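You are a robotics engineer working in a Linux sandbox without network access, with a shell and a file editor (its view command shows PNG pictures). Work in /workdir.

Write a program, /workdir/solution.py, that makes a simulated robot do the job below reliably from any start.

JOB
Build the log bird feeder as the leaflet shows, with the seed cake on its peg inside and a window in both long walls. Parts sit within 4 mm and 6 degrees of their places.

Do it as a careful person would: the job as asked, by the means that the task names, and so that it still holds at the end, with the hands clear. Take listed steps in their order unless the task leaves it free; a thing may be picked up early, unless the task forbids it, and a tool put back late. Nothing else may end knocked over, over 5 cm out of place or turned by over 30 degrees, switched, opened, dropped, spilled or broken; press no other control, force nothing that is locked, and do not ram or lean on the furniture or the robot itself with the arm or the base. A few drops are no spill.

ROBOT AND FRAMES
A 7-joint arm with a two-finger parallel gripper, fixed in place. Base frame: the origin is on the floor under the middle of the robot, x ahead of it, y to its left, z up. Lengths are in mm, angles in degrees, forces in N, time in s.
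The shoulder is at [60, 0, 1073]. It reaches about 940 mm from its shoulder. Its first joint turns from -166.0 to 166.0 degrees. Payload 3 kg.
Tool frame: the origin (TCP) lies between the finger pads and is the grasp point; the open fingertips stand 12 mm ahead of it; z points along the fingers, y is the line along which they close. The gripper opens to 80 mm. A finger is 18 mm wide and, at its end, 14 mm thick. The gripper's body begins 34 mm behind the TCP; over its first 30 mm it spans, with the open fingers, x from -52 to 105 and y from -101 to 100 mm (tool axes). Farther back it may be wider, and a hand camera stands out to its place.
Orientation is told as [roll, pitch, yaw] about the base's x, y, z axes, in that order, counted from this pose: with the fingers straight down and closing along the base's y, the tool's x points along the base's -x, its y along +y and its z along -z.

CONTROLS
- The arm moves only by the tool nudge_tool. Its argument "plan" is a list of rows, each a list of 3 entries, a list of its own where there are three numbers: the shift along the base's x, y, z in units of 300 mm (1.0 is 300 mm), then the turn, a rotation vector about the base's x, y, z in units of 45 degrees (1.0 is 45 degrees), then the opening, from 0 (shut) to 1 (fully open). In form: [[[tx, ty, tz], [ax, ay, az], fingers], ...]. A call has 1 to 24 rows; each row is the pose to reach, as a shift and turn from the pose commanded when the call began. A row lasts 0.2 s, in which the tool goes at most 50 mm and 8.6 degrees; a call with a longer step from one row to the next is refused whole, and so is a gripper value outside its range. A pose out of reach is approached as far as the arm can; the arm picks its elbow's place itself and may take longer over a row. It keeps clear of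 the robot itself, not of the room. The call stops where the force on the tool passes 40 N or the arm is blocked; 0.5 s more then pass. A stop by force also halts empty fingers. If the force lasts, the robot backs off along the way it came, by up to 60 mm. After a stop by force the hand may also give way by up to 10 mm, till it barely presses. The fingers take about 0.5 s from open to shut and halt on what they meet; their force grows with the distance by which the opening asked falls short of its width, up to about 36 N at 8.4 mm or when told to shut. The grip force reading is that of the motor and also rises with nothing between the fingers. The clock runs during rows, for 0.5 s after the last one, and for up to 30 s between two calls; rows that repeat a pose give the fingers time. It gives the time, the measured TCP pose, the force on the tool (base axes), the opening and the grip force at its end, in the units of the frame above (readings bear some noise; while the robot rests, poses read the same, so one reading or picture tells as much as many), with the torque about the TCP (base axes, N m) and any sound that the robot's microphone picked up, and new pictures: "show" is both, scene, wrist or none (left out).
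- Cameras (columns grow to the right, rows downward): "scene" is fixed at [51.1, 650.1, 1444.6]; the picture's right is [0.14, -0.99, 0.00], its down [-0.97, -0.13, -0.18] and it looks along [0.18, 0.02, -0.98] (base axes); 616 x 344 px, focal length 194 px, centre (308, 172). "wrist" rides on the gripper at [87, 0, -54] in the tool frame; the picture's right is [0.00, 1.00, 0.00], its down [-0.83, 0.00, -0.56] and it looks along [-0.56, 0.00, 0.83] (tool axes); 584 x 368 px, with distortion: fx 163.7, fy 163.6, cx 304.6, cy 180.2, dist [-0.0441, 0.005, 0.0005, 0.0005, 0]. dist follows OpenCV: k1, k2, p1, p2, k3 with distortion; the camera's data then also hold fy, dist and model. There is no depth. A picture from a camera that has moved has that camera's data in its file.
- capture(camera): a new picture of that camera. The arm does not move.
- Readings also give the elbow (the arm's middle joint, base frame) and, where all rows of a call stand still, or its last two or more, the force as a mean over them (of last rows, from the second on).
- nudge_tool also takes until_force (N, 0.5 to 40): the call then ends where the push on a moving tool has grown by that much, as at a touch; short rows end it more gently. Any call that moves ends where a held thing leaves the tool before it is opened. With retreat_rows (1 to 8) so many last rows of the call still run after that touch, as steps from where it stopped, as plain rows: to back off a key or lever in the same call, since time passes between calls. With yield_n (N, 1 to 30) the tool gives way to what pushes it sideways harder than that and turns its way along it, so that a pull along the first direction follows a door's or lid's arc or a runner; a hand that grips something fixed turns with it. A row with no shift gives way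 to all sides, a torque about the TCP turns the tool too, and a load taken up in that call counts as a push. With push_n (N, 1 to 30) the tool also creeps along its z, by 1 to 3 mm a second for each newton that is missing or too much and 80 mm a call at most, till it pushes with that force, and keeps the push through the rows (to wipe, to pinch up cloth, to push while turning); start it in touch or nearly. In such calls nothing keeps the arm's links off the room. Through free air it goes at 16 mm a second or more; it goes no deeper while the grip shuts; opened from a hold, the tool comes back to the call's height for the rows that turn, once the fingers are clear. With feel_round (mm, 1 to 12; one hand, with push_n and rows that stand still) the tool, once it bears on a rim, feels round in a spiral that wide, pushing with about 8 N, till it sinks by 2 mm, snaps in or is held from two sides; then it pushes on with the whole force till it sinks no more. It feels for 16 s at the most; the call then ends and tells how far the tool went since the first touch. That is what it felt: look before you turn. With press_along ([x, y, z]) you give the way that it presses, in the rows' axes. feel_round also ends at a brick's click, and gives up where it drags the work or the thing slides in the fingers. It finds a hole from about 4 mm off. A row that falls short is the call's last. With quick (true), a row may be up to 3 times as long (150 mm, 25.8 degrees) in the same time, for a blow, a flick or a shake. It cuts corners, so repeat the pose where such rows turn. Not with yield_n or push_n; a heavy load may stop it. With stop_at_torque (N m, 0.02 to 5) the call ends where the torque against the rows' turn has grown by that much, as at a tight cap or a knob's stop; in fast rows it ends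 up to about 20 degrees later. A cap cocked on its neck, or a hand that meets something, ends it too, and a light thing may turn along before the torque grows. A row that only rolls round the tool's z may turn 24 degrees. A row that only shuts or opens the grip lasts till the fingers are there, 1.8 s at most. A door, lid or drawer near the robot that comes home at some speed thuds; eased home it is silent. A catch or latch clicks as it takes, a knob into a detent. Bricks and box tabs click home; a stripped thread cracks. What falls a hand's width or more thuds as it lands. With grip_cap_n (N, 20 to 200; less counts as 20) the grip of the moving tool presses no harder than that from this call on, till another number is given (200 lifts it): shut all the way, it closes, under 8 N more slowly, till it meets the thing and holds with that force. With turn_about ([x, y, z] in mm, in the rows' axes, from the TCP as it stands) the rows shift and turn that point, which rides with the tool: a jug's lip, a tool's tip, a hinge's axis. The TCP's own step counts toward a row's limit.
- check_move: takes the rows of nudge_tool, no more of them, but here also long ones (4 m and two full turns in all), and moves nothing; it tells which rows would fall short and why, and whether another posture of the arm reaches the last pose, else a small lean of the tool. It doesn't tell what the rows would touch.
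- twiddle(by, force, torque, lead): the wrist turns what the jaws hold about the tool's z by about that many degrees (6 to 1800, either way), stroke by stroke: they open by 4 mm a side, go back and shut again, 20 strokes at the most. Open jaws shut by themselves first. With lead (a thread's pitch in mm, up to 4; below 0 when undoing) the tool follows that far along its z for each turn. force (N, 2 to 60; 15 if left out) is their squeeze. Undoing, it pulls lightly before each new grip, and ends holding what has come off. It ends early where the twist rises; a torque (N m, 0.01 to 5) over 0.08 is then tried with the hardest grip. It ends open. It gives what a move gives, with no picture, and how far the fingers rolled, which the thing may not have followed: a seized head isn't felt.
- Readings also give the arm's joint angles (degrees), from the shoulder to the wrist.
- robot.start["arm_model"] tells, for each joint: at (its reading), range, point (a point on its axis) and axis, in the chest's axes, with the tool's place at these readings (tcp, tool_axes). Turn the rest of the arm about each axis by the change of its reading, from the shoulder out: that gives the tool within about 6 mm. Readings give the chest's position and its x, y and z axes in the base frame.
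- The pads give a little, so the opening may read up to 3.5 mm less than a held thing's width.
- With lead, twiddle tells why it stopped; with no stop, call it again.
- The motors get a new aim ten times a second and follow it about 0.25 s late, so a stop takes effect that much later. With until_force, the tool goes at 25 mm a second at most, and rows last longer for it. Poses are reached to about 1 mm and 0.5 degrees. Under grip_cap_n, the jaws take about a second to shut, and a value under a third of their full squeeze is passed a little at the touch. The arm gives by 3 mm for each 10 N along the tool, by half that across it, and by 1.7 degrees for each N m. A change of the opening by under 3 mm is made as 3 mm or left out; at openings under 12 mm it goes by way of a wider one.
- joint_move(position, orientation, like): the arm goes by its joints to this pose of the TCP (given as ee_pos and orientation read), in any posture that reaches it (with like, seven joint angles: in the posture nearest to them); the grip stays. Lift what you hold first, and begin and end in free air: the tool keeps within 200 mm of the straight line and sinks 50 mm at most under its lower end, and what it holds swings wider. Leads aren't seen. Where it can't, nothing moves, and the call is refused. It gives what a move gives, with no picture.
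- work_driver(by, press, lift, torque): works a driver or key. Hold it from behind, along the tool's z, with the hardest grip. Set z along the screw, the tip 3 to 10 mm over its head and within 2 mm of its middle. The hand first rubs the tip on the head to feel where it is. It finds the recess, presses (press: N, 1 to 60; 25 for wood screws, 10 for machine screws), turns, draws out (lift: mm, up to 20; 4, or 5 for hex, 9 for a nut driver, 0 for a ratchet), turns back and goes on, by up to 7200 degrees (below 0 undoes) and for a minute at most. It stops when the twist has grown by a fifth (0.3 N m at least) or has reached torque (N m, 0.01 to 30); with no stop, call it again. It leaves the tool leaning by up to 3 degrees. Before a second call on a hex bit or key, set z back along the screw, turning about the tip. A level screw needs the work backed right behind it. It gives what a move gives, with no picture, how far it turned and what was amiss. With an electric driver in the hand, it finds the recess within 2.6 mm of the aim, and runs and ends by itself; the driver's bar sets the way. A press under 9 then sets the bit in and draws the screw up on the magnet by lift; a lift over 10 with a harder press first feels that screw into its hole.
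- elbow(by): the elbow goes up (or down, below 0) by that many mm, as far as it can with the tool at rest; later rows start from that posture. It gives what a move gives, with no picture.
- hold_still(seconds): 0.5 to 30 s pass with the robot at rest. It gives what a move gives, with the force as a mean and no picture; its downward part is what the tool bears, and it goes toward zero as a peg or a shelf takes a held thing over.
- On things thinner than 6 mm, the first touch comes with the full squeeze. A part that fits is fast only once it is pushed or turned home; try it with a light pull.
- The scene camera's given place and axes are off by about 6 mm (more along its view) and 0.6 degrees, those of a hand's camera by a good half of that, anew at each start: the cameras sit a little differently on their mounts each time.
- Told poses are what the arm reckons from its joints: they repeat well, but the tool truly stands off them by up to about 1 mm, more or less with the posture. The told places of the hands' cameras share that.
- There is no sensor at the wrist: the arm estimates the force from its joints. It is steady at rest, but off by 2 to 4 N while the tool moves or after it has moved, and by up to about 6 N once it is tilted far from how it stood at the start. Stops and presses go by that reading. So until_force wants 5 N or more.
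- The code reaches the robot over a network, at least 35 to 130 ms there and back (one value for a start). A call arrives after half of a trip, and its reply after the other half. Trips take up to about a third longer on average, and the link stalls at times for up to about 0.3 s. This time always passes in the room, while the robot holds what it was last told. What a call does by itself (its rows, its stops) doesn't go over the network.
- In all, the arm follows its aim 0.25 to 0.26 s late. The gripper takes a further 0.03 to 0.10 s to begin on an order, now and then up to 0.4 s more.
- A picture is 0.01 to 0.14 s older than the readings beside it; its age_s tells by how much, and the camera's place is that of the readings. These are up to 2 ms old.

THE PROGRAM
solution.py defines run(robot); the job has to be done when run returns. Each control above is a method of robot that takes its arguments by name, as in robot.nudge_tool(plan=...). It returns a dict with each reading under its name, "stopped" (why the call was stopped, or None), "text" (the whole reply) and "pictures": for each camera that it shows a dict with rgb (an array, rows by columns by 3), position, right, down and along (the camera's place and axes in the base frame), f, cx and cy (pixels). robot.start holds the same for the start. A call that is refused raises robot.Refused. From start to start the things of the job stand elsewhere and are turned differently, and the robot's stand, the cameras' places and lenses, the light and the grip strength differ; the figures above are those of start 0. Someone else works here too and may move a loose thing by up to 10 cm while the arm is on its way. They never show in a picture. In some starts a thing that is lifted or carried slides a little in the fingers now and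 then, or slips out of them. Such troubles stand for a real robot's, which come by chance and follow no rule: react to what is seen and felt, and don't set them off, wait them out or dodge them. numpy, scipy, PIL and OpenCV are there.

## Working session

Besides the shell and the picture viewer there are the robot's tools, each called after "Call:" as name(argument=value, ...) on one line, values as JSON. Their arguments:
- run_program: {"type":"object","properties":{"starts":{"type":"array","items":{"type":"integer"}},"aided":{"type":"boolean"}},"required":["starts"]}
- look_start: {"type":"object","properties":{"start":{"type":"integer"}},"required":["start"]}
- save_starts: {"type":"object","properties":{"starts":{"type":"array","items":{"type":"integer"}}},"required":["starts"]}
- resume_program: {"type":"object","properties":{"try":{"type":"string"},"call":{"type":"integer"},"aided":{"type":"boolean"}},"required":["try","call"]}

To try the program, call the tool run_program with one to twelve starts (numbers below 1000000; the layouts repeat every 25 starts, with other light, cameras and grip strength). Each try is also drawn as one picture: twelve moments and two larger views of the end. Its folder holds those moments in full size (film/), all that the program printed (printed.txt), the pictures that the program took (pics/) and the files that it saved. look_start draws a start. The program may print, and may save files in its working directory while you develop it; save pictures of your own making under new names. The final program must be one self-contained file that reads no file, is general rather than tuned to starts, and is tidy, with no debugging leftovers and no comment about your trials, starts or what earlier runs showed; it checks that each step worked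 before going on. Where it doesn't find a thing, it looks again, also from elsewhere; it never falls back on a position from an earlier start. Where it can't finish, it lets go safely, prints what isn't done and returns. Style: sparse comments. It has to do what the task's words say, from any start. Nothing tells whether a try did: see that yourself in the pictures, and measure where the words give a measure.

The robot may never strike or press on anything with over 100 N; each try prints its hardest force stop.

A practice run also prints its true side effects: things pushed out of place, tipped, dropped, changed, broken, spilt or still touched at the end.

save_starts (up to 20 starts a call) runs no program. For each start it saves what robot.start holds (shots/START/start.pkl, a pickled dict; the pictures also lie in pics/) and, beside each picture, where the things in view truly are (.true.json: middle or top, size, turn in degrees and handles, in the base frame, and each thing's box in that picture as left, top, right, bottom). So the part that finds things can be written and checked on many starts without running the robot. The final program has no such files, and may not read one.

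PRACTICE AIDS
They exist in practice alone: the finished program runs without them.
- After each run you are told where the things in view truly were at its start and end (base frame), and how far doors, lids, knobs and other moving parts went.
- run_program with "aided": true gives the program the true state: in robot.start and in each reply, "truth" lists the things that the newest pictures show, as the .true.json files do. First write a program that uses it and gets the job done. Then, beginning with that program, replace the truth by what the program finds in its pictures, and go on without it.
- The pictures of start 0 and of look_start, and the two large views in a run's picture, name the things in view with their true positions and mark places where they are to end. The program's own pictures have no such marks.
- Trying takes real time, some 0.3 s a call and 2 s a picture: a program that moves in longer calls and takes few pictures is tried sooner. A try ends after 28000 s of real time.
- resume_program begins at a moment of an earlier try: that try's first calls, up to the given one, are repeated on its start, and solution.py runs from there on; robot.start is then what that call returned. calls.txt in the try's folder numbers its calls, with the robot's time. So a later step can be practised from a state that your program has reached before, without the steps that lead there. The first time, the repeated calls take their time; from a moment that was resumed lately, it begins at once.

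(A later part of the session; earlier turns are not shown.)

View /workdir/w/m0.png

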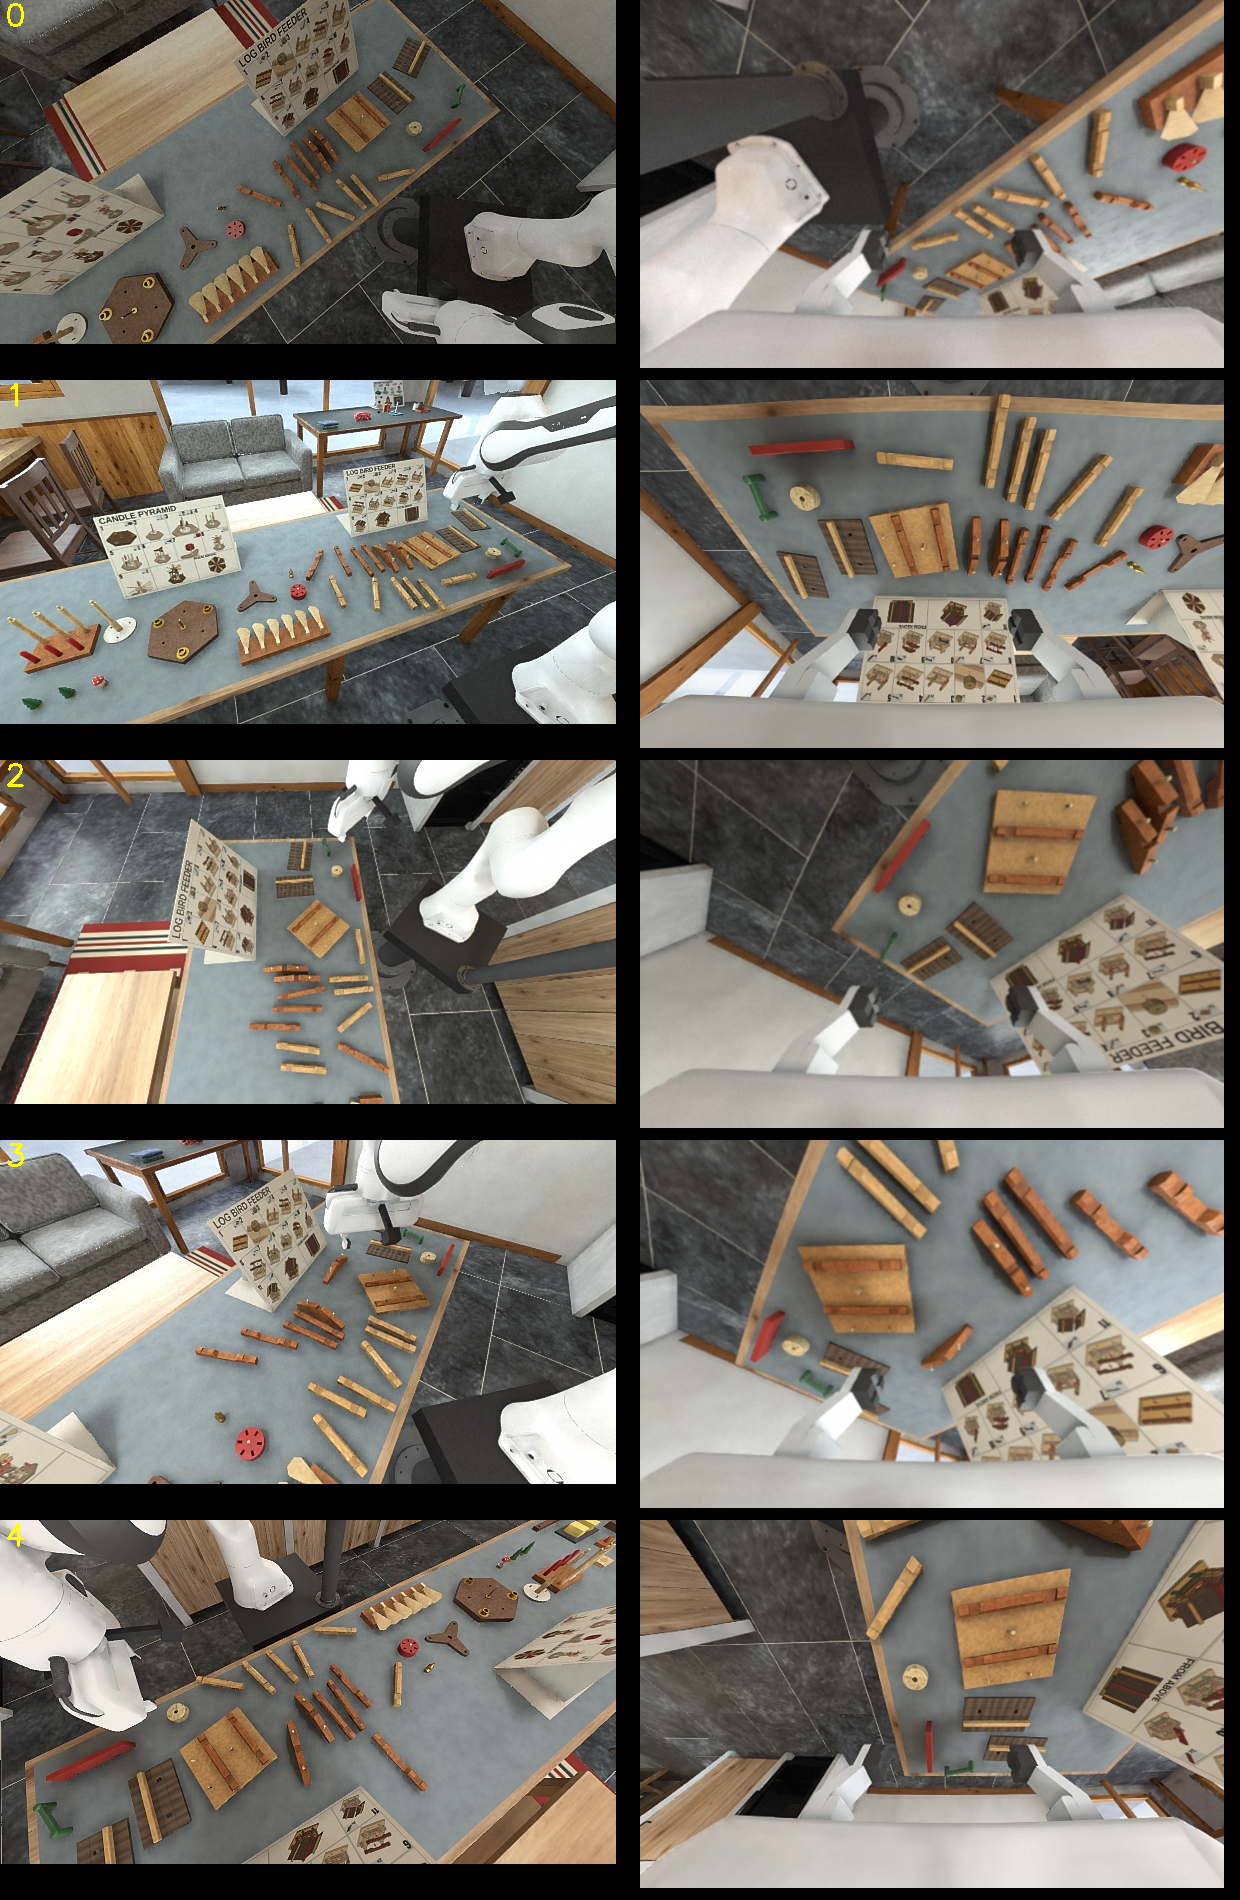

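View /workdir/w/m1.png

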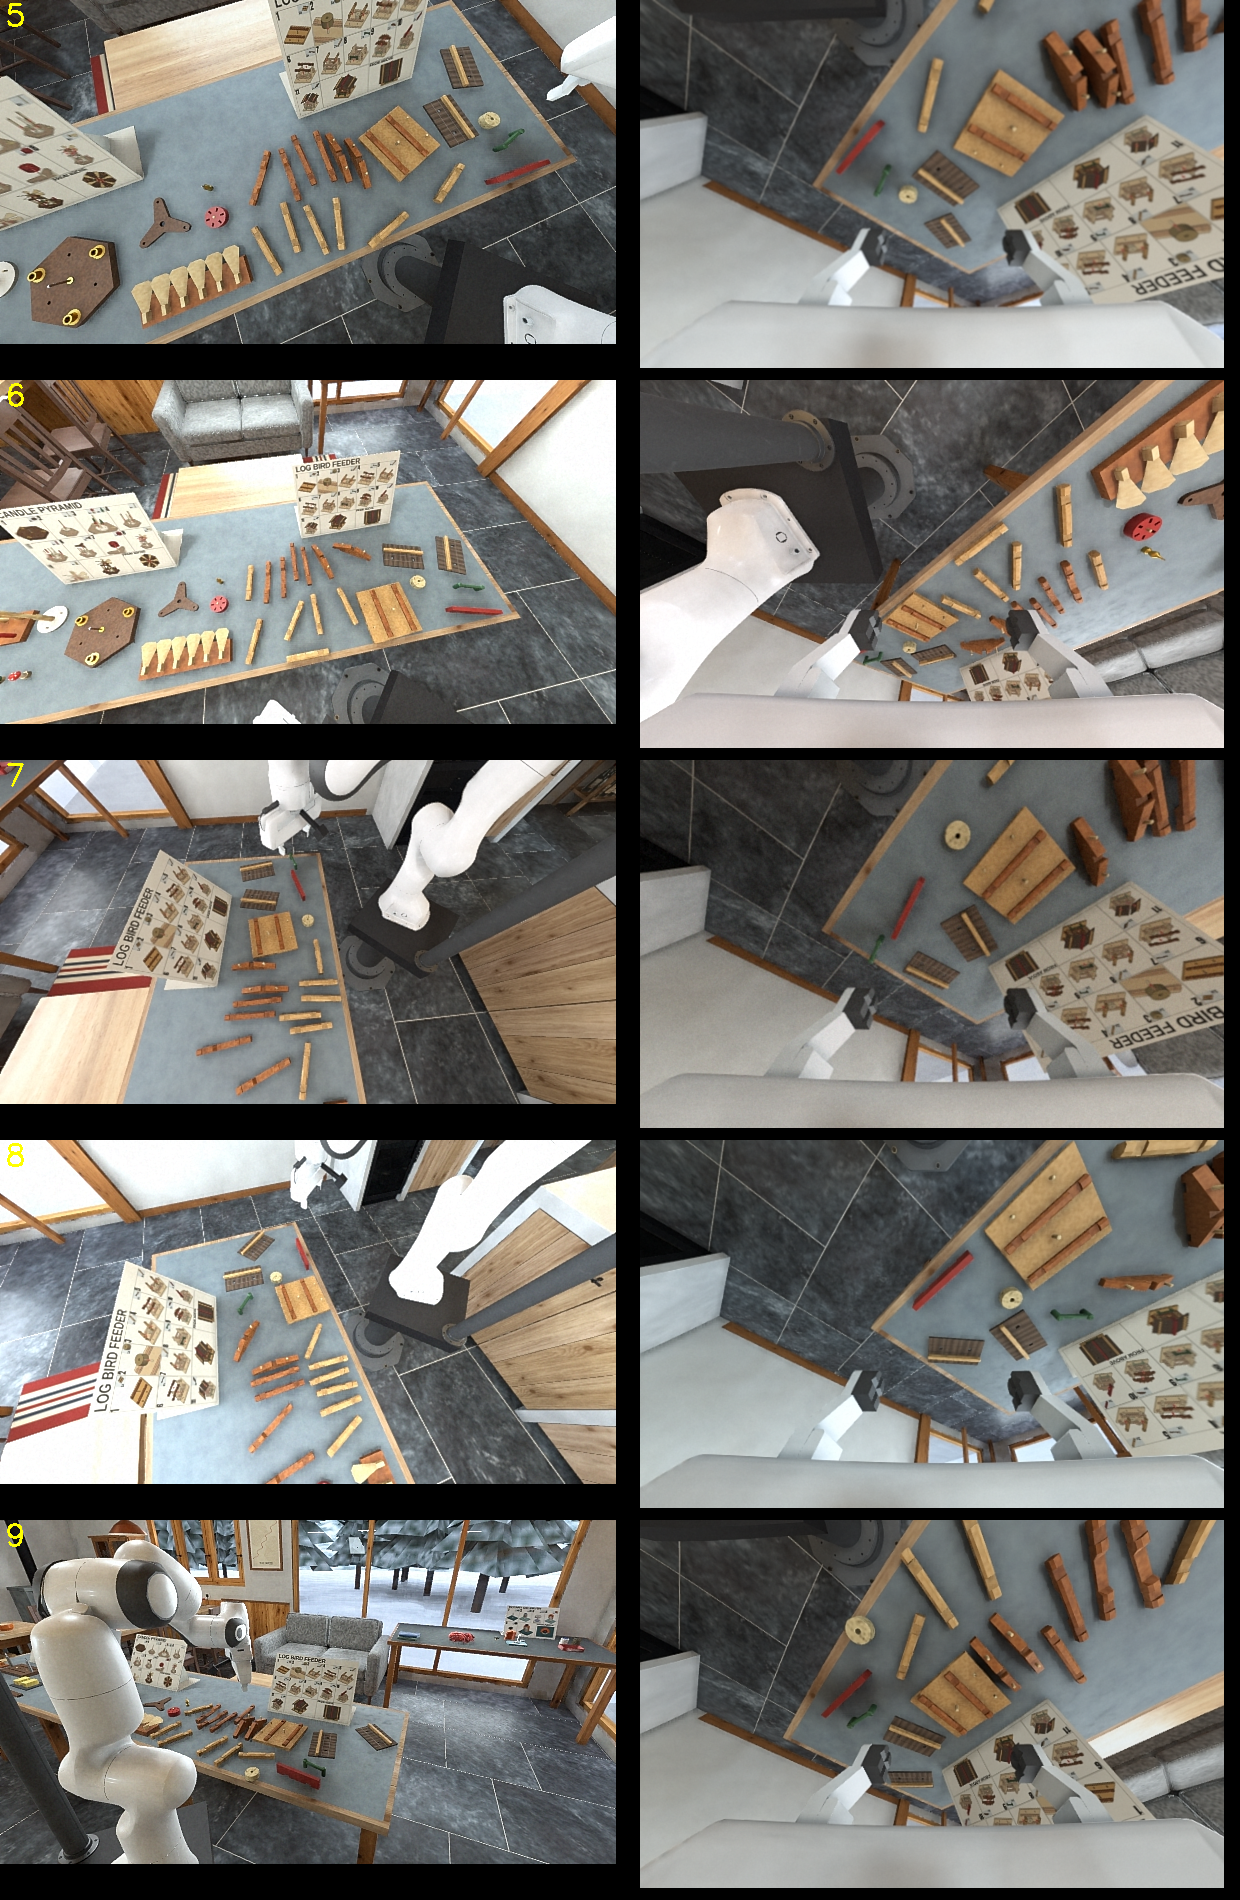

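View /workdir/w/m2.png

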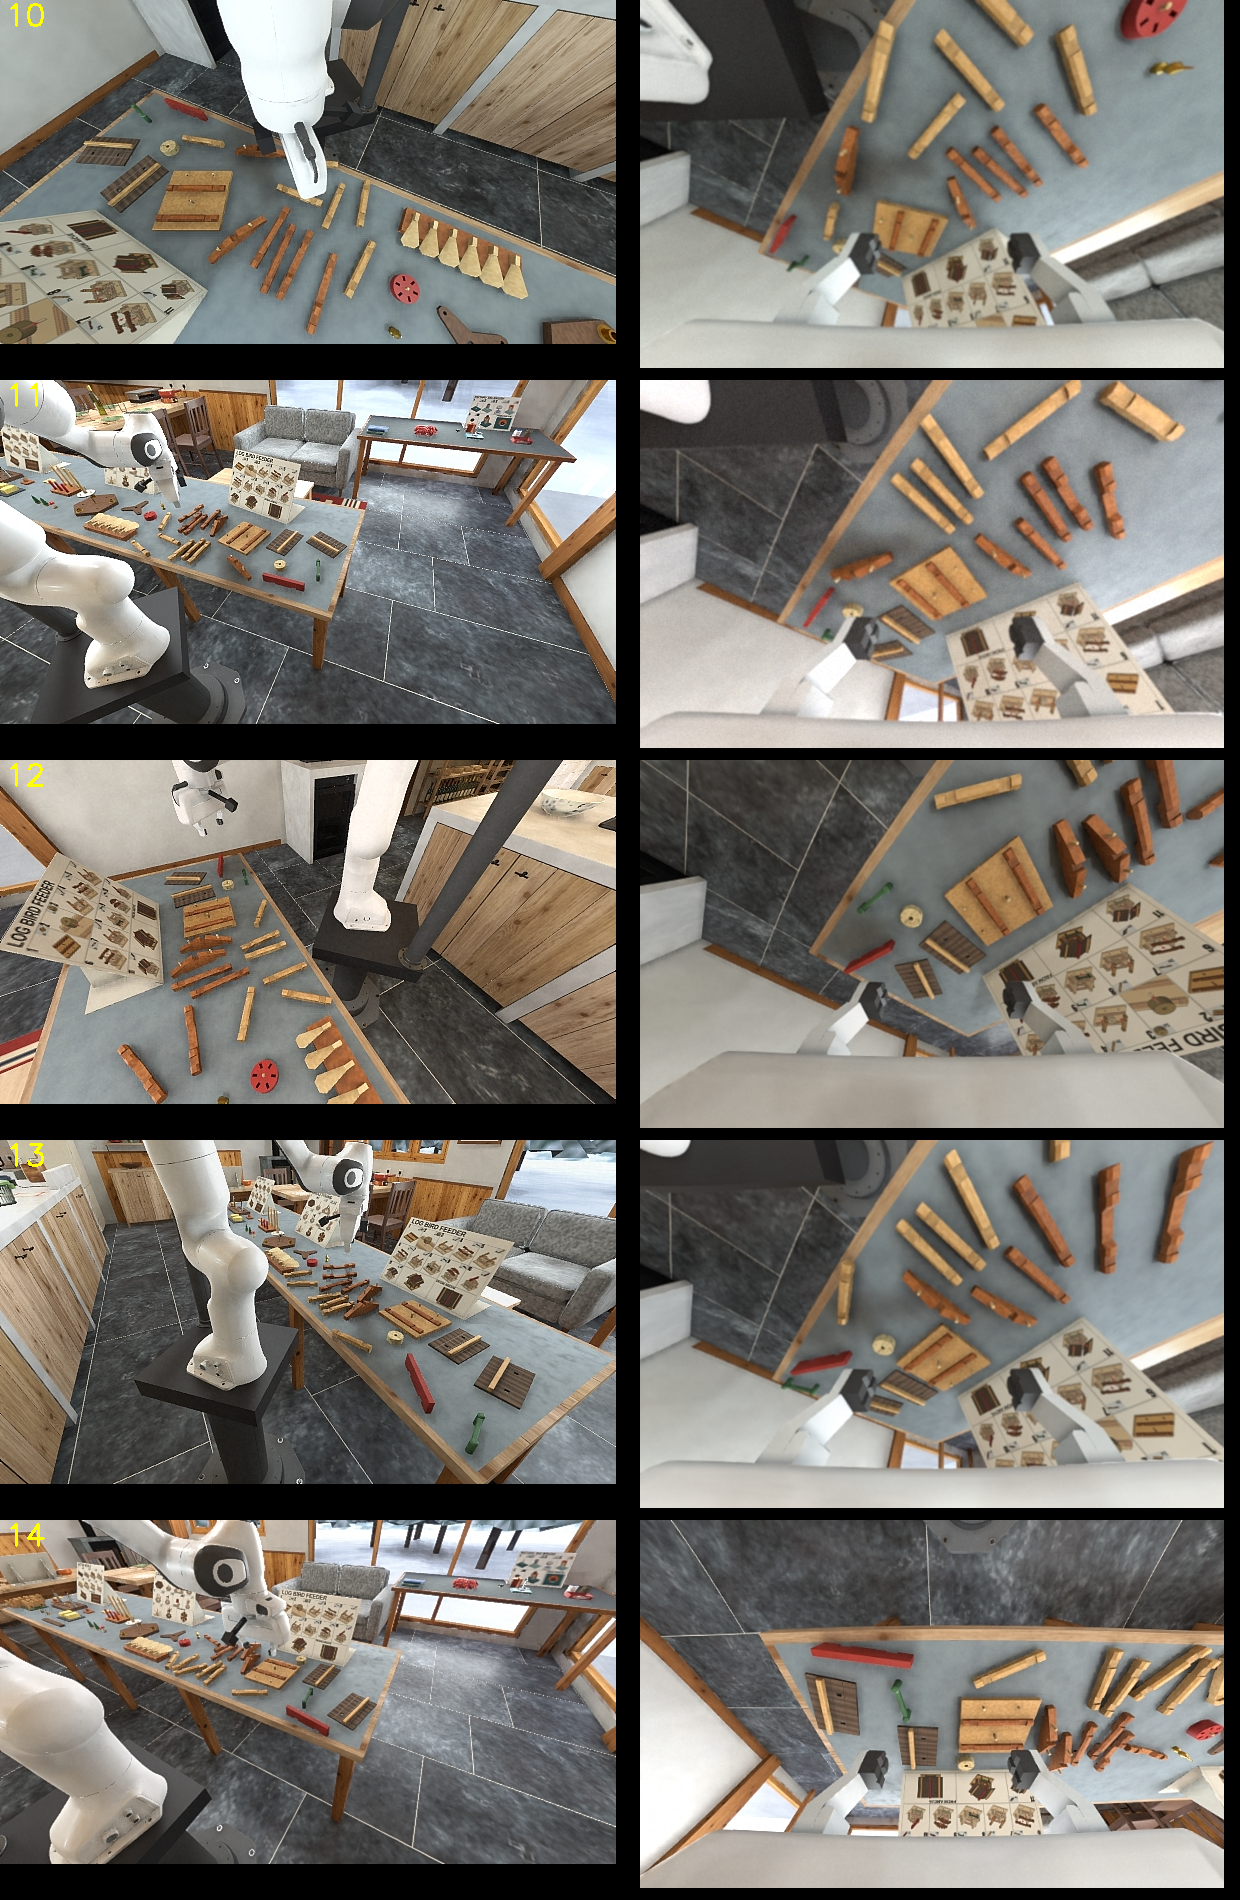

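```bash
cd /workdir; python3 - <<'E'
import json,glob
for s in [0,3,4,8,13,14,15,20,22,23,24]:
    th={}
    for c in ['scene','wrist']:
        d=json.load(open(f'shots/{s}/pics/000_{c}.true.json'))
        for t in d['things']:
            th[(t['name'],tuple(t['centre']))]=t
    print('---',s,len(th))
    if s in (3,4,13,14):
      for k in sorted(th):
        t=th[k]; print({a:b for a,b in t.items() if a!='box'})
E
```

```text
--- 0 16
--- 3 16
{'name': 'feeder floor', 'centre': [530.0, 122.0, 758.0], 'size': [180.0, 180.0, 36.0], 'yaw': 90.0, 'tilt': 0, 'foot_top_z': [740.0, 776.0]}
{'name': 'gable', 'centre': [471.0, 384.0, 764.0], 'size': [166.0, 18.0, 49.0], 'yaw': 43.0, 'tilt': 0, 'foot_top_z': [740.0, 789.0]}
{'name': 'gable', 'centre': [671.0, 277.0, 764.0], 'size': [166.0, 18.0, 49.0], 'yaw': -42.0, 'tilt': 0, 'foot_top_z': [740.0, 789.0]}
{'name': 'roof half', 'centre': [748.0, 32.0, 750.0], 'size': [106.0, 164.0, 21.0], 'yaw': -34.0, 'tilt': 0, 'foot_top_z': [740.0, 761.0]}
{'name': 'roof half', 'centre': [945.0, -9.0, 750.0], 'size': [106.0, 164.0, 21.0], 'yaw': -50.0, 'tilt': 0, 'foot_top_z': [740.0, 761.0]}
{'name': 'seed cake', 'centre': [664.0, -88.0, 752.0], 'size': [50.0, 50.0, 24.0], 'yaw': -11.0, 'tilt': 0, 'foot_top_z': [740.0, 764.0]}
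{'name': 'short log', 'centre': [129.0, 424.0, 752.0], 'size': [138.0, 18.0, 24.0], 'yaw': 30.0, 'tilt': 0, 'foot_top_z': [740.0, 764.0]}
{'name': 'short log', 'centre': [215.0, 404.0, 752.0], 'size': [138.0, 18.0, 24.0], 'yaw': 51.0, 'tilt': 0, 'foot_top_z': [740.0, 764.0]}
{'name': 'short log', 'centre': [216.0, 333.0, 752.0], 'size': [138.0, 18.0, 24.0], 'yaw': 48.0, 'tilt': 0, 'foot_top_z': [740.0, 764.0]}
{'name': 'short log', 'centre': [282.0, 268.0, 752.0], 'size': [138.0, 18.0, 24.0], 'yaw': 18.0, 'tilt': 0, 'foot_top_z': [740.0, 764.0]}
{'name': 'short log', 'centre': [345.0, 215.0, 752.0], 'size': [138.0, 18.0, 24.0], 'yaw': 48.0, 'tilt': 0, 'foot_top_z': [740.0, 764.0]}
{'name': 'short log', 'centre': [378.0, 195.0, 752.0], 'size': [138.0, 18.0, 24.0], 'yaw': 45.0, 'tilt': 0, 'foot_top_z': [740.0, 764.0]}
{'name': 'window log', 'centre': [381.0, 658.0, 752.0], 'size': [166.0, 18.0, 24.0], 'yaw': 68.0, 'tilt': 0, 'foot_top_z': [740.0, 764.0]}
{'name': 'window log', 'centre': [404.0, 429.0, 752.0], 'size': [166.0, 18.0, 24.0], 'yaw': 51.0, 'tilt': 180, 'foot_top_z': [740.0, 764.0]}
{'name': 'window log', 'centre': [413.0, 543.0, 752.0], 'size': [166.0, 18.0, 24.0], 'yaw': 62.0, 'tilt': 0, 'foot_top_z': [740.0, 764.0]}
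{'name': 'window log', 'centre': [434.0, 397.0, 752.0], 'size': [166.0, 18.0, 24.0], 'yaw': 45.0, 'tilt': 180, 'foot_top_z': [740.0, 764.0]}
--- 4 16
{'name': 'feeder floor', 'centre': [359.0, 496.0, 758.0], 'size': [180.0, 180.0, 36.0], 'yaw': 100.0, 'tilt': 0, 'foot_top_z': [740.0, 776.0]}
{'name': 'gable', 'centre': [120.0, 526.0, 764.0], 'size': [166.0, 18.0, 49.0], 'yaw': -85.0, 'tilt': 0, 'foot_top_z': [740.0, 789.0]}
{'name': 'gable', 'centre': [202.0, 584.0, 764.0], 'size': [166.0, 18.0, 49.0], 'yaw': 76.0, 'tilt': 0, 'foot_top_z': [740.0, 789.0]}
{'name': 'roof half', 'centre': [545.0, 508.0, 750.0], 'size': [106.0, 164.0, 21.0], 'yaw': 0.0, 'tilt': 0, 'foot_top_z': [740.0, 761.0]}
{'name': 'roof half', 'centre': [675.0, 584.0, 750.0], 'size': [106.0, 164.0, 21.0], 'yaw': 176.0, 'tilt': 0, 'foot_top_z': [740.0, 761.0]}
{'name': 'seed cake', 'centre': [436.0, 322.0, 752.0], 'size': [50.0, 50.0, 24.0], 'yaw': 129.0, 'tilt': 0, 'foot_top_z': [740.0, 764.0]}
{'name': 'short log', 'centre': [-145.0, 571.0, 752.0], 'size': [138.0, 18.0, 24.0], 'yaw': 47.0, 'tilt': 0, 'foot_top_z': [740.0, 764.0]}
{'name': 'short log', 'centre': [-99.0, 311.0, 752.0], 'size': [138.0, 18.0, 24.0], 'yaw': -34.0, 'tilt': 0, 'foot_top_z': [740.0, 764.0]}
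{'name': 'short log', 'centre': [52.0, 351.0, 752.0], 'size': [138.0, 18.0, 24.0], 'yaw': 83.0, 'tilt': 0, 'foot_top_z': [740.0, 764.0]}
{'name': 'short log', 'centre': [118.0, 339.0, 752.0], 'size': [138.0, 18.0, 24.0], 'yaw': 101.0, 'tilt': 0, 'foot_top_z': [740.0, 764.0]}
{'name': 'short log', 'centre': [197.0, 337.0, 752.0], 'size': [138.0, 18.0, 24.0], 'yaw': 104.0, 'tilt': 0, 'foot_top_z': [740.0, 764.0]}
{'name': 'short log', 'centre': [301.0, 297.0, 752.0], 'size': [138.0, 18.0, 24.0], 'yaw': 139.0, 'tilt': 0, 'foot_top_z': [740.0, 764.0]}
{'name': 'window log', 'centre': [-23.0, 501.0, 752.0], 'size': [166.0, 18.0, 24.0], 'yaw': 97.0, 'tilt': 0, 'foot_top_z': [740.0, 764.0]}
{'name': 'window log', 'centre': [-2.0, 735.0, 752.0], 'size': [166.0, 18.0, 24.0], 'yaw': -82.0, 'tilt': 0, 'foot_top_z': [740.0, 764.0]}
{'name': 'window log', 'centre': [24.0, 543.0, 752.0], 'size': [166.0, 18.0, 24.0], 'yaw': 90.0, 'tilt': 180, 'foot_top_z': [740.0, 764.0]}
{'name': 'window log', 'centre': [70.0, 549.0, 752.0], 'size': [166.0, 18.0, 24.0], 'yaw': 96.0, 'tilt': 180, 'foot_top_z': [740.0, 764.0]}
--- 8 16
--- 13 16
{'name': 'feeder floor', 'centre': [547.0, 390.0, 758.0], 'size': [180.0, 180.0, 36.0], 'yaw': 135.0, 'tilt': 0, 'foot_top_z': [740.0, 776.0]}
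{'name': 'gable', 'centre': [360.0, 382.0, 764.0], 'size': [166.0, 18.0, 49.0], 'yaw': 50.0, 'tilt': 0, 'foot_top_z': [740.0, 789.0]}
{'name': 'gable', 'centre': [378.0, 523.0, 764.0], 'size': [166.0, 18.0, 49.0], 'yaw': 62.0, 'tilt': 0, 'foot_top_z': [740.0, 789.0]}
{'name': 'roof half', 'centre': [679.0, 277.0, 750.0], 'size': [106.0, 164.0, 21.0], 'yaw': -43.0, 'tilt': 0, 'foot_top_z': [740.0, 761.0]}
{'name': 'roof half', 'centre': [773.0, 152.0, 750.0], 'size': [106.0, 164.0, 21.0], 'yaw': 150.0, 'tilt': 0, 'foot_top_z': [740.0, 761.0]}
{'name': 'seed cake', 'centre': [482.0, 245.0, 752.0], 'size': [50.0, 50.0, 24.0], 'yaw': -165.0, 'tilt': 0, 'foot_top_z': [740.0, 764.0]}
{'name': 'short log', 'centre': [28.0, 625.0, 752.0], 'size': [138.0, 18.0, 24.0], 'yaw': 36.0, 'tilt': 0, 'foot_top_z': [740.0, 764.0]}
{'name': 'short log', 'centre': [79.0, 530.0, 752.0], 'size': [138.0, 18.0, 24.0], 'yaw': 17.0, 'tilt': 0, 'foot_top_z': [740.0, 764.0]}
{'name': 'short log', 'centre': [200.0, 438.0, 752.0], 'size': [138.0, 18.0, 24.0], 'yaw': 34.0, 'tilt': 0, 'foot_top_z': [740.0, 764.0]}
{'name': 'short log', 'centre': [247.0, 408.0, 752.0], 'size': [138.0, 18.0, 24.0], 'yaw': 49.0, 'tilt': 0, 'foot_top_z': [740.0, 764.0]}
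{'name': 'short log', 'centre': [272.0, 371.0, 752.0], 'size': [138.0, 18.0, 24.0], 'yaw': 45.0, 'tilt': 0, 'foot_top_z': [740.0, 764.0]}
{'name': 'short log', 'centre': [347.0, 193.0, 752.0], 'size': [138.0, 18.0, 24.0], 'yaw': -23.0, 'tilt': 0, 'foot_top_z': [740.0, 764.0]}
{'name': 'window log', 'centre': [201.0, 772.0, 752.0], 'size': [166.0, 18.0, 24.0], 'yaw': -154.0, 'tilt': 0, 'foot_top_z': [740.0, 764.0]}
{'name': 'window log', 'centre': [223.0, 664.0, 752.0], 'size': [166.0, 18.0, 24.0], 'yaw': 27.0, 'tilt': 0, 'foot_top_z': [740.0, 764.0]}
{'name': 'window log', 'centre': [226.0, 559.0, 752.0], 'size': [166.0, 18.0, 24.0], 'yaw': 46.0, 'tilt': 180, 'foot_top_z': [740.0, 764.0]}
{'name': 'window log', 'centre': [311.0, 572.0, 752.0], 'size': [166.0, 18.0, 24.0], 'yaw': 56.0, 'tilt': 180, 'foot_top_z': [740.0, 764.0]}
--- 14 16
{'name': 'feeder floor', 'centre': [675.0, 10.0, 758.0], 'size': [180.0, 180.0, 36.0], 'yaw': -90.0, 'tilt': 0, 'foot_top_z': [740.0, 776.0]}
{'name': 'gable', 'centre': [690.0, 146.0, 764.0], 'size': [166.0, 18.0, 49.0], 'yaw': 11.0, 'tilt': 0, 'foot_top_z': [740.0, 789.0]}
{'name': 'gable', 'centre': [783.0, 221.0, 764.0], 'size': [166.0, 18.0, 49.0], 'yaw': 5.0, 'tilt': 0, 'foot_top_z': [740.0, 789.0]}
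{'name': 'roof half', 'centre': [614.0, -380.0, 750.0], 'size': [106.0, 164.0, 21.0], 'yaw': -104.0, 'tilt': 0, 'foot_top_z': [740.0, 761.0]}
{'name': 'roof half', 'centre': [758.0, -192.0, 750.0], 'size': [106.0, 164.0, 21.0], 'yaw': -94.0, 'tilt': 0, 'foot_top_z': [740.0, 761.0]}
{'name': 'seed cake', 'centre': [816.0, -54.0, 752.0], 'size': [50.0, 50.0, 24.0], 'yaw': -51.0, 'tilt': 0, 'foot_top_z': [740.0, 764.0]}
{'name': 'short log', 'centre': [514.0, 6.0, 752.0], 'size': [138.0, 18.0, 24.0], 'yaw': -63.0, 'tilt': 0, 'foot_top_z': [740.0, 764.0]}
{'name': 'short log', 'centre': [523.0, 354.0, 752.0], 'size': [138.0, 18.0, 24.0], 'yaw': -32.0, 'tilt': 0, 'foot_top_z': [740.0, 764.0]}
{'name': 'short log', 'centre': [536.0, 504.0, 752.0], 'size': [138.0, 18.0, 24.0], 'yaw': 35.0, 'tilt': 0, 'foot_top_z': [740.0, 764.0]}
{'name': 'short log', 'centre': [539.0, 221.0, 752.0], 'size': [138.0, 18.0, 24.0], 'yaw': 9.0, 'tilt': 0, 'foot_top_z': [740.0, 764.0]}
{'name': 'short log', 'centre': [555.0, 430.0, 752.0], 'size': [138.0, 18.0, 24.0], 'yaw': 0.0, 'tilt': 0, 'foot_top_z': [740.0, 764.0]}
{'name': 'short log', 'centre': [560.0, 278.0, 752.0], 'size': [138.0, 18.0, 24.0], 'yaw': -2.0, 'tilt': 0, 'foot_top_z': [740.0, 764.0]}
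{'name': 'window log', 'centre': [715.0, 335.0, 752.0], 'size': [166.0, 18.0, 24.0], 'yaw': -5.0, 'tilt': 180, 'foot_top_z': [740.0, 764.0]}
{'name': 'window log', 'centre': [746.0, 273.0, 752.0], 'size': [166.0, 18.0, 24.0], 'yaw': 8.0, 'tilt': 180, 'foot_top_z': [740.0, 764.0]}
{'name': 'window log', 'centre': [781.0, 388.0, 752.0], 'size': [166.0, 18.0, 24.0], 'yaw': 0.0, 'tilt': 0, 'foot_top_z': [740.0, 764.0]}
{'name': 'window log', 'centre': [781.0, 497.0, 752.0], 'size': [166.0, 18.0, 24.0], 'yaw': 73.0, 'tilt': 0, 'foot_top_z': [740.0, 764.0]}
--- 15 16
--- 20 16
--- 22 16
--- 23 16
--- 24 16
```

```bash
cd /workdir; cat > w/geo.py <<'E'
import numpy as np, cv2, pickle
def ray(p,uv):
    uv=np.array(uv,float).reshape(-1,1,2)
    K=np.array([[p['f'],0,p['cx']],[0,p.get('fy',p['f']),p['cy']],[0,0,1]])
    d=np.array(p.get('dist',[0,0,0,0,0]),float)
    n=cv2.undistortPoints(uv,K,d).reshape(-1,2)
    r=n[:,:1]*np.array(p['right'])+n[:,1:]*np.array(p['down'])+np.array(p['along'])
    return r/np.linalg.norm(r,axis=1,keepdims=True)
def tri(obs):
    A=np.zeros((3,3));b=np.zeros(3)
    for p,uv in obs:
        r=ray(p,uv)[0];M=np.eye(3)-np.outer(r,r);A+=M;b+=M@np.array(p['position'])
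    return np.linalg.solve(A,b)
def onz(p,uv,z):
    r=ray(p,uv);o=np.array(p['position']);return o+r*((z-o[2])/r[:,2:])
E
cd w; python3 - <<'E'
from geo import *
d=pickle.load(open('../shots/1/start.pkl','rb'));s=d['pictures']['scene'];w=d['pictures']['wrist']
print(tri([(s,(427,140)),(w,(235,216))]),tri([(s,(352,156)),(w,(367,219))]))
A=tri([(s,(427,140)),(w,(235,216))]);B=tri([(s,(352,156)),(w,(367,219))])
for uv,P in (((425,78),A),((343,90),B)):
    r=ray(s,uv)[0];o=s['position'];print(o+r*(P[1]-o[1])/r[1])
E
```

```text
[ 785.06294748 -235.17485339  765.38617365] [800.71175351 169.16142009 762.04677652]
[ 924.11033638 -235.17485339 1021.73498784]
[ 950.83738834  169.16142009 1012.22067195]
```

```bash
cd /workdir; cat > solution.py <<'E'
import numpy as np, pickle, os
from scipy.spatial.transform import Rotation as Rot
R0=np.diag([-1.,1,-1])
def RR(o): return Rot.from_euler('xyz',o,degrees=True).as_matrix()@R0
class A:
    def __init__(s,r): s.r=r; s.st=r.start; s.shots=[]
    def go(s,p,R,g=1.0,step=45,**k):
        p0=np.array(s.st['ee_pos']);Ra=RR(s.st['orientation'])
        d=np.array(p)-p0; rv=Rot.from_matrix(R@Ra.T).as_rotvec(degrees=True)
        n=int(max(1,np.ceil(np.linalg.norm(d)/step),np.ceil(np.linalg.norm(rv)/8)))
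        plan=[[list(d*i/n/300),list(rv*i/n/45),g] for i in range(1,n+1)]
        s.st=s.r.nudge_tool(plan=plan[:24],**k)
        if n>24: s.go(p,R,g,step,**k)
        return s.st
    def shot(s):
        c=s.r.capture(camera='wrist'); s.shots.append(c); return c
def run(robot):
    a=A(robot)
    print(os.getcwd(), os.listdir('.'), os.path.exists('/workdir/w/geo.py'))
    R=RR([0,-25,0])
    n=np.array([-.866,0,.5]);up=np.array([.5,0,.866])
    first=True
    for v in (240,150,70):
        for y in (-150,-30,90)[::(1 if v!=150 else -1)]:
            P=np.array([793+(y+33)*0.04,y,764])+up*v
            cam=P+n*140
            a.go(cam-R@np.array([87,0,-54]),R)
            if first: print(a.st['text']); print({k:v for k,v in a.st.items() if k not in('pictures','text')})
            c=a.shot()
            if first: print(c['text'],c.keys()); first=False
            print(a.st['ee_pos'],a.st['stopped'])
    a.go([550,0,1000],RR([0,0,0]))
    pickle.dump(a.shots,open('shots.pkl','wb'))
E
```

```text
(no output)
```

Call:
run_program(starts=[1], aided=true)

```text
start 1: the program ran to its end; ended at 19 s after 19 calls; force stops 0; side effects: none; picture: runs/004_start1/film.png
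truly, at the start (base frame, mm): 
truly, at the end (base frame, mm): 
/workdir/runs/004_start1 ['.link', 'solution.py', 'printed.txt', 'pics'] True
t: 2.6
ee_pos: [887.8, -150.3, 1029.6]
orientation: [0.2, -24.5, -0.1]
wrist_force: [-1.7, -0.3, -0.5]
torque: [-0.17, -0.1, -0.01]
width: 80.1
finger_force: 0.0
joint angles: [-9.3, 46.8, -2.7, 62.1, 8.9, 47.3, -15.3]
elbow: [342.2, -50.1, 1229.1]
joints allow a turn about the tool's z of: [140.0, -210.0]
chest position: [-0.0, -0.0, 1073.1]
chest axes: [[1.0, 0.0, 0.0001], [0.0, 1.0, 0.0], [-0.0001, 0.0, 1.0]]
{'stopped': None, 't': 2.6, 'ee_pos': [887.8, -150.3, 1029.6], 'orientation': [0.2, -24.5, -0.1], 'wrist_force': [-1.7, -0.3, -0.5], 'torque': [-0.17, -0.1, -0.01], 'width': 80.1, 'finger_force': 0.0, 'joint angles': [-9.3, 46.8, -2.7, 62.1, 8.9, 47.3, -15.3], 'elbow': [342.2, -50.1, 1229.1], "joints allow a turn about the tool's z of": [140.0, -210.0], 'chest position': [-0.0, -0.0, 1073.1], 'chest axes': [[1.0, 0.0, 0.0001], [0.0, 1.0, 0.0], [-0.0001, 0.0, 1.0]], 'truth': []}
taken dict_keys(['stopped', 'text', 'taken', 'truth', 'pictures'])
[887.8, -150.3, 1029.6] None
[894.4, -30.5, 1030.3] None
[899.1, 89.9, 1029.5] None
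[852.4, 91.4, 950.3] None
[849.6, -29.3, 952.7] None
[843.4, -150.7, 951.8] None
[803.5, -150.0, 882.3] None
[809.0, -31.6, 882.3] None
[813.5, 92.2, 882.3] None
```

```bash
cd /workdir/w; ls ../runs/004_start1 ../runs/004_start1/*/; cat >> geo.py <<'E'
def proj(p,P):
    P=np.asarray(P,float);d=P-np.array(p['position'])
    z=d@np.array(p['along']);z=np.maximum(z,1e-3);x=d@np.array(p['right'])/z;y=d@np.array(p['down'])/z
    k=np.array(p.get('dist',[0,0,0,0,0]),float);r2=x*x+y*y
    f=1+k[0]*r2+k[1]*r2*r2+k[4]*r2**3
    xd=x*f+2*k[2]*x*y+k[3]*(r2+2*x*x);yd=y*f+k[2]*(r2+2*y*y)+2*k[3]*x*y
    return np.stack([xd*p['f']+p['cx'],yd*p.get('fy',p['f'])+p['cy']],-1)
def rect(p,O,U,V,w,h,s,interp=cv2.INTER_CUBIC):
    u,v=np.meshgrid(np.arange(int(w*s))/s,np.arange(int(h*s))/s)
    P=np.array(O)+u[...,None]*np.array(U)+v[...,None]*np.array(V)
    m=proj(p,P).astype(np.float32)
    return cv2.remap(p['rgb'],m[...,0],m[...,1],interp)
E
python3 - <<'E'
from geo import *
S=pickle.load(open('../runs/004_start1/shots.pkl','rb'))
ims=[s['pictures']['wrist']['rgb'][::-1,::-1] for s in S]
cv2.imwrite('a.png',np.vstack([np.hstack(ims[i*3:i*3+3]) for i in range(3)])[:,:,::-1])
E
```

```text
../runs/004_start1:
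calls.txt
film
film.png
pics
printed.txt
shots.pkl
solution.py

../runs/004_start1/film/:
00_0s.png
01_0s.png
02_6s.png
03_6s.png
04_6s.png
05_12s.png
06_12s.png
07_19s.png
08_19s.png
09_19s.png
10_19s.png
11_19s.png

../runs/004_start1/pics/:
000_scene.json
000_scene.png
000_wrist.json
000_wrist.png
002_wrist.json
002_wrist.png
004_wrist.json
004_wrist.png
007_wrist.json
007_wrist.png
009_wrist.json
009_wrist.png
011_wrist.json
011_wrist.png
014_wrist.json
014_wrist.png
016_wrist.json
016_wrist.png
018_wrist.json
018_wrist.png
020_wrist.json
020_wrist.png
```

View /workdir/w/a.png

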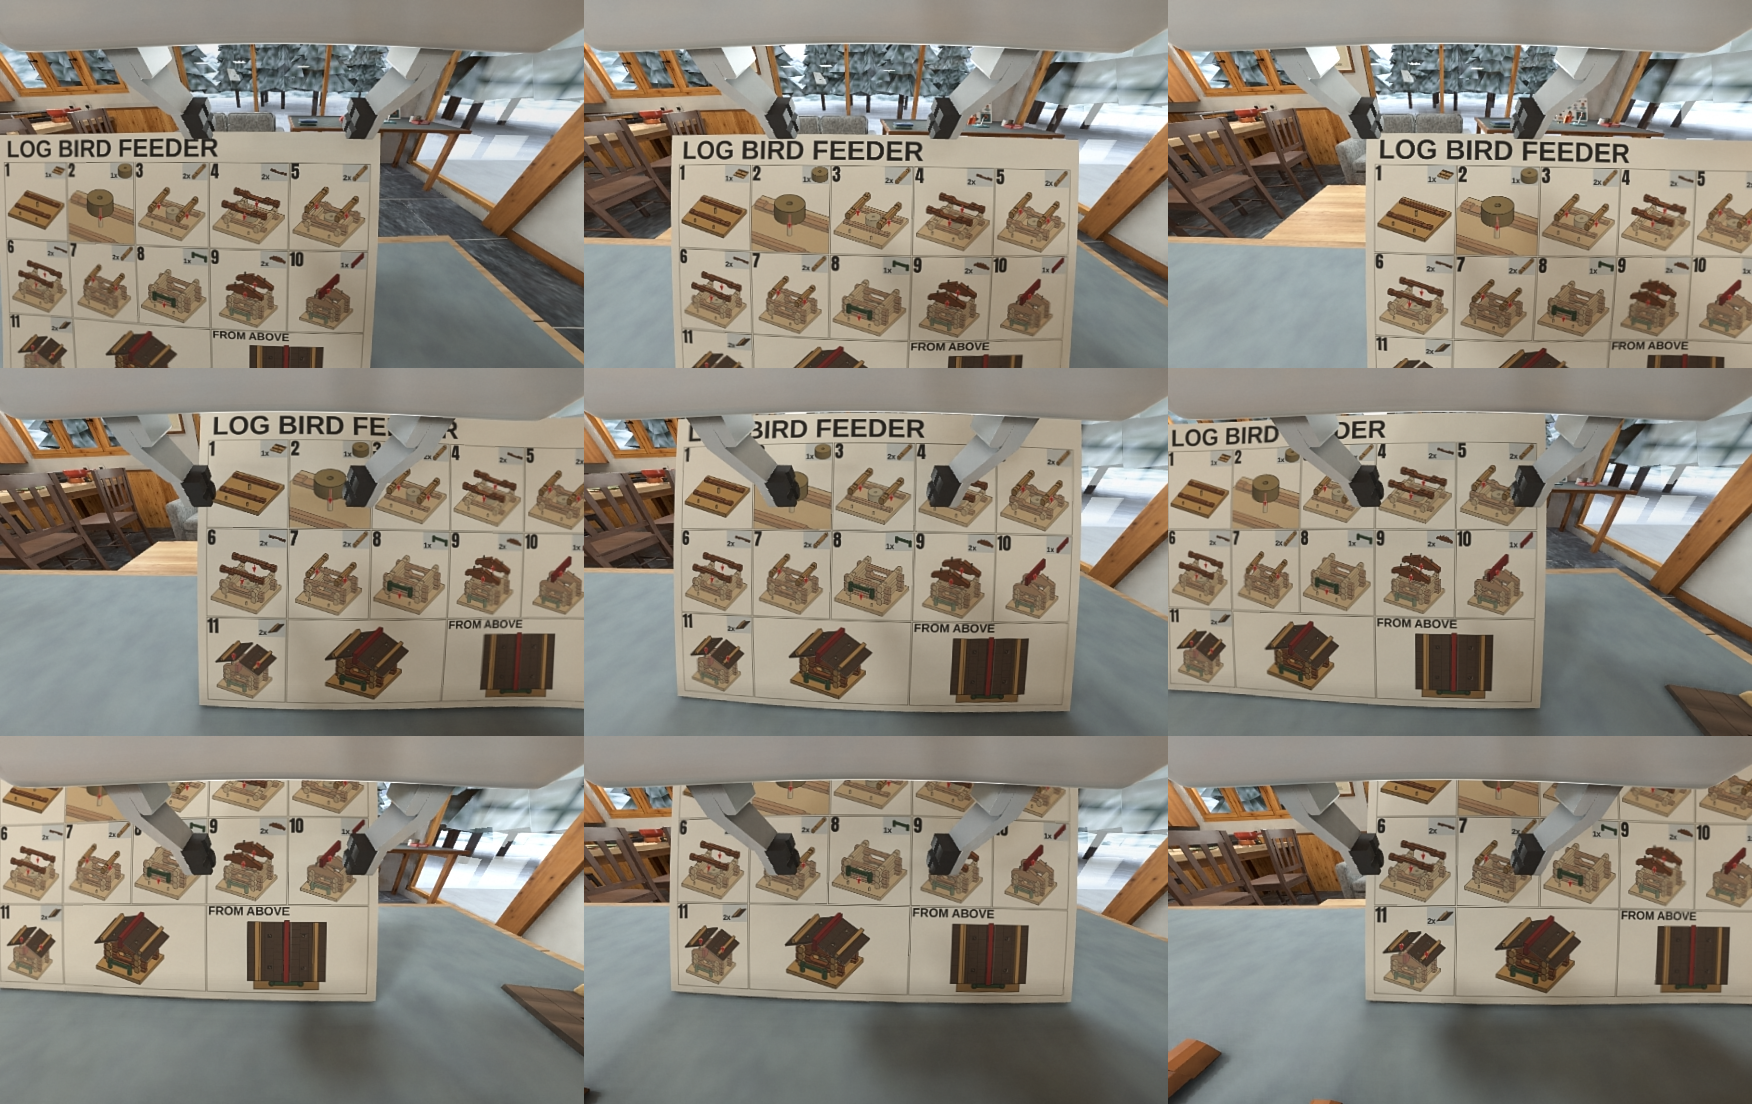

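```bash
cd /workdir/w; python3 - <<'E'
from geo import *
S=[s['pictures']['wrist'] for s in pickle.load(open('../runs/004_start1/shots.pkl','rb'))]
def o(i,x,y): return (S[i],(583-(x-584*(i%3)),367-(y-368*(i//3))))
print(tri([o(0,379,134),o(1,1079,141)]))
print(tri([o(1,671,136),o(2,1366,133)]))
print(tri([o(3,199,705),o(4,678,696),o(7,671,992),o(8,1366,1000)]))
print(tri([o(4,1070,712),o(5,1540,708),o(6,376,1001),o(7,1071,1002)]))
E
```

```text
[ 951.74910451 -250.653662   1003.38415725]
[ 956.81878429  166.13453307 1006.91860589]
[811.64843832 173.0445051  746.30879555]
[ 801.10980165 -246.92444723  744.46728797]
```

```bash
cd /workdir; python3 - <<'E'
s=open('solution.py').read()
open('w/arm0.py','w').write(s[:s.index('def run')])
s=s[:s.index('def run')]+'''
def run(robot):
    a=A(robot)
    R=RR([0,-60,-1])
    n=np.array([-.868,0.015,.495]);up=np.array([.495,0,.868])
    a.go([650,0,1080],R)
    for k,v in enumerate((222,135,50)):
        for y in (125,44,-37,-118,-199)[::(1 if k!=1 else -1)]:
            P=np.array([806.4+(y+37)*0.018,y,745.4])+up*(v-15)
            cam=P+n*80
            a.go(cam-R@np.array([87,0,-54]),R)
            c=a.shot()
            print(a.st['ee_pos'],a.st['orientation'],a.st['stopped'])
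    a.go([650,0,1000],R)
    pickle.dump(a.shots,open('shots.pkl','wb'))
'''
open('solution.py','w').write(s)
E
```

```text
(no output)
```

Call:
run_program(starts=[1], aided=true)

```text
start 1: the program ran to its end; ended at 25 s after 32 calls; force stops 0; side effects: none; picture: runs/005_start1/film.png
truly, at the start (base frame, mm): 
truly, at the end (base frame, mm): 
[931.9, 124.5, 1012.8] [0.5, -60.2, -1.3] None
[931.5, 43.4, 1012.7] [-0.6, -60.1, -0.7] None
[930.2, -37.4, 1012.9] [0.2, -59.8, -1.2] None
[927.7, -118.1, 1013.4] [-0.2, -60.3, -0.7] None
[926.9, -197.9, 1013.2] [0.1, -59.7, -0.7] None
[884.0, -201.1, 936.7] [-0.1, -59.8, -1.3] None
[884.8, -117.1, 937.5] [-0.2, -60.3, -0.7] None
[886.5, -39.8, 936.9] [0.2, -60.0, -1.5] None
[888.6, 45.7, 938.5] [0.4, -59.9, -1.0] None
[889.1, 124.3, 937.6] [-0.3, -59.9, -0.7] None
[847.5, 124.2, 863.2] [0.7, -60.2, -1.7] None
[846.3, 43.8, 864.1] [-0.4, -60.1, -0.8] None
[844.6, -36.0, 863.5] [-0.4, -59.9, -0.5] None
[843.2, -120.0, 863.3] [0.3, -60.1, -1.2] None
[841.1, -198.9, 864.2] [0.0, -59.9, -1.1] None
```

```bash
cd /workdir/w; python3 - <<'E'
from geo import *
S=[s['pictures']['wrist'] for s in pickle.load(open('../runs/005_start1/shots.pkl','rb'))]
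up=np.array([.495,0,.868]);U=np.array([-0.018,-1,0]);out=[]
i=0
for k,v in enumerate((222,135,50)):
    row=[]
    for y in (125,44,-37,-118,-199)[::(1 if k!=1 else -1)]:
        P=np.array([806.4+(y+37)*0.018,y,745.4])+up*v
        row.append(rect(S[i],P-U*45+up*45,U,-up,90,90,6.5,cv2.INTER_LANCZOS4));i+=1
    out+=row[::(1 if k!=1 else -1)]
cv2.imwrite('a.png',np.vstack([np.hstack(out[0:3]),np.hstack(out[3:6])])[:,:,::-1])
cv2.imwrite('b.png',np.vstack([np.hstack(out[6:9]),np.hstack(out[9:12]),np.hstack(out[12:15])])[:,:,::-1])
E
```

```text
(no output)
```

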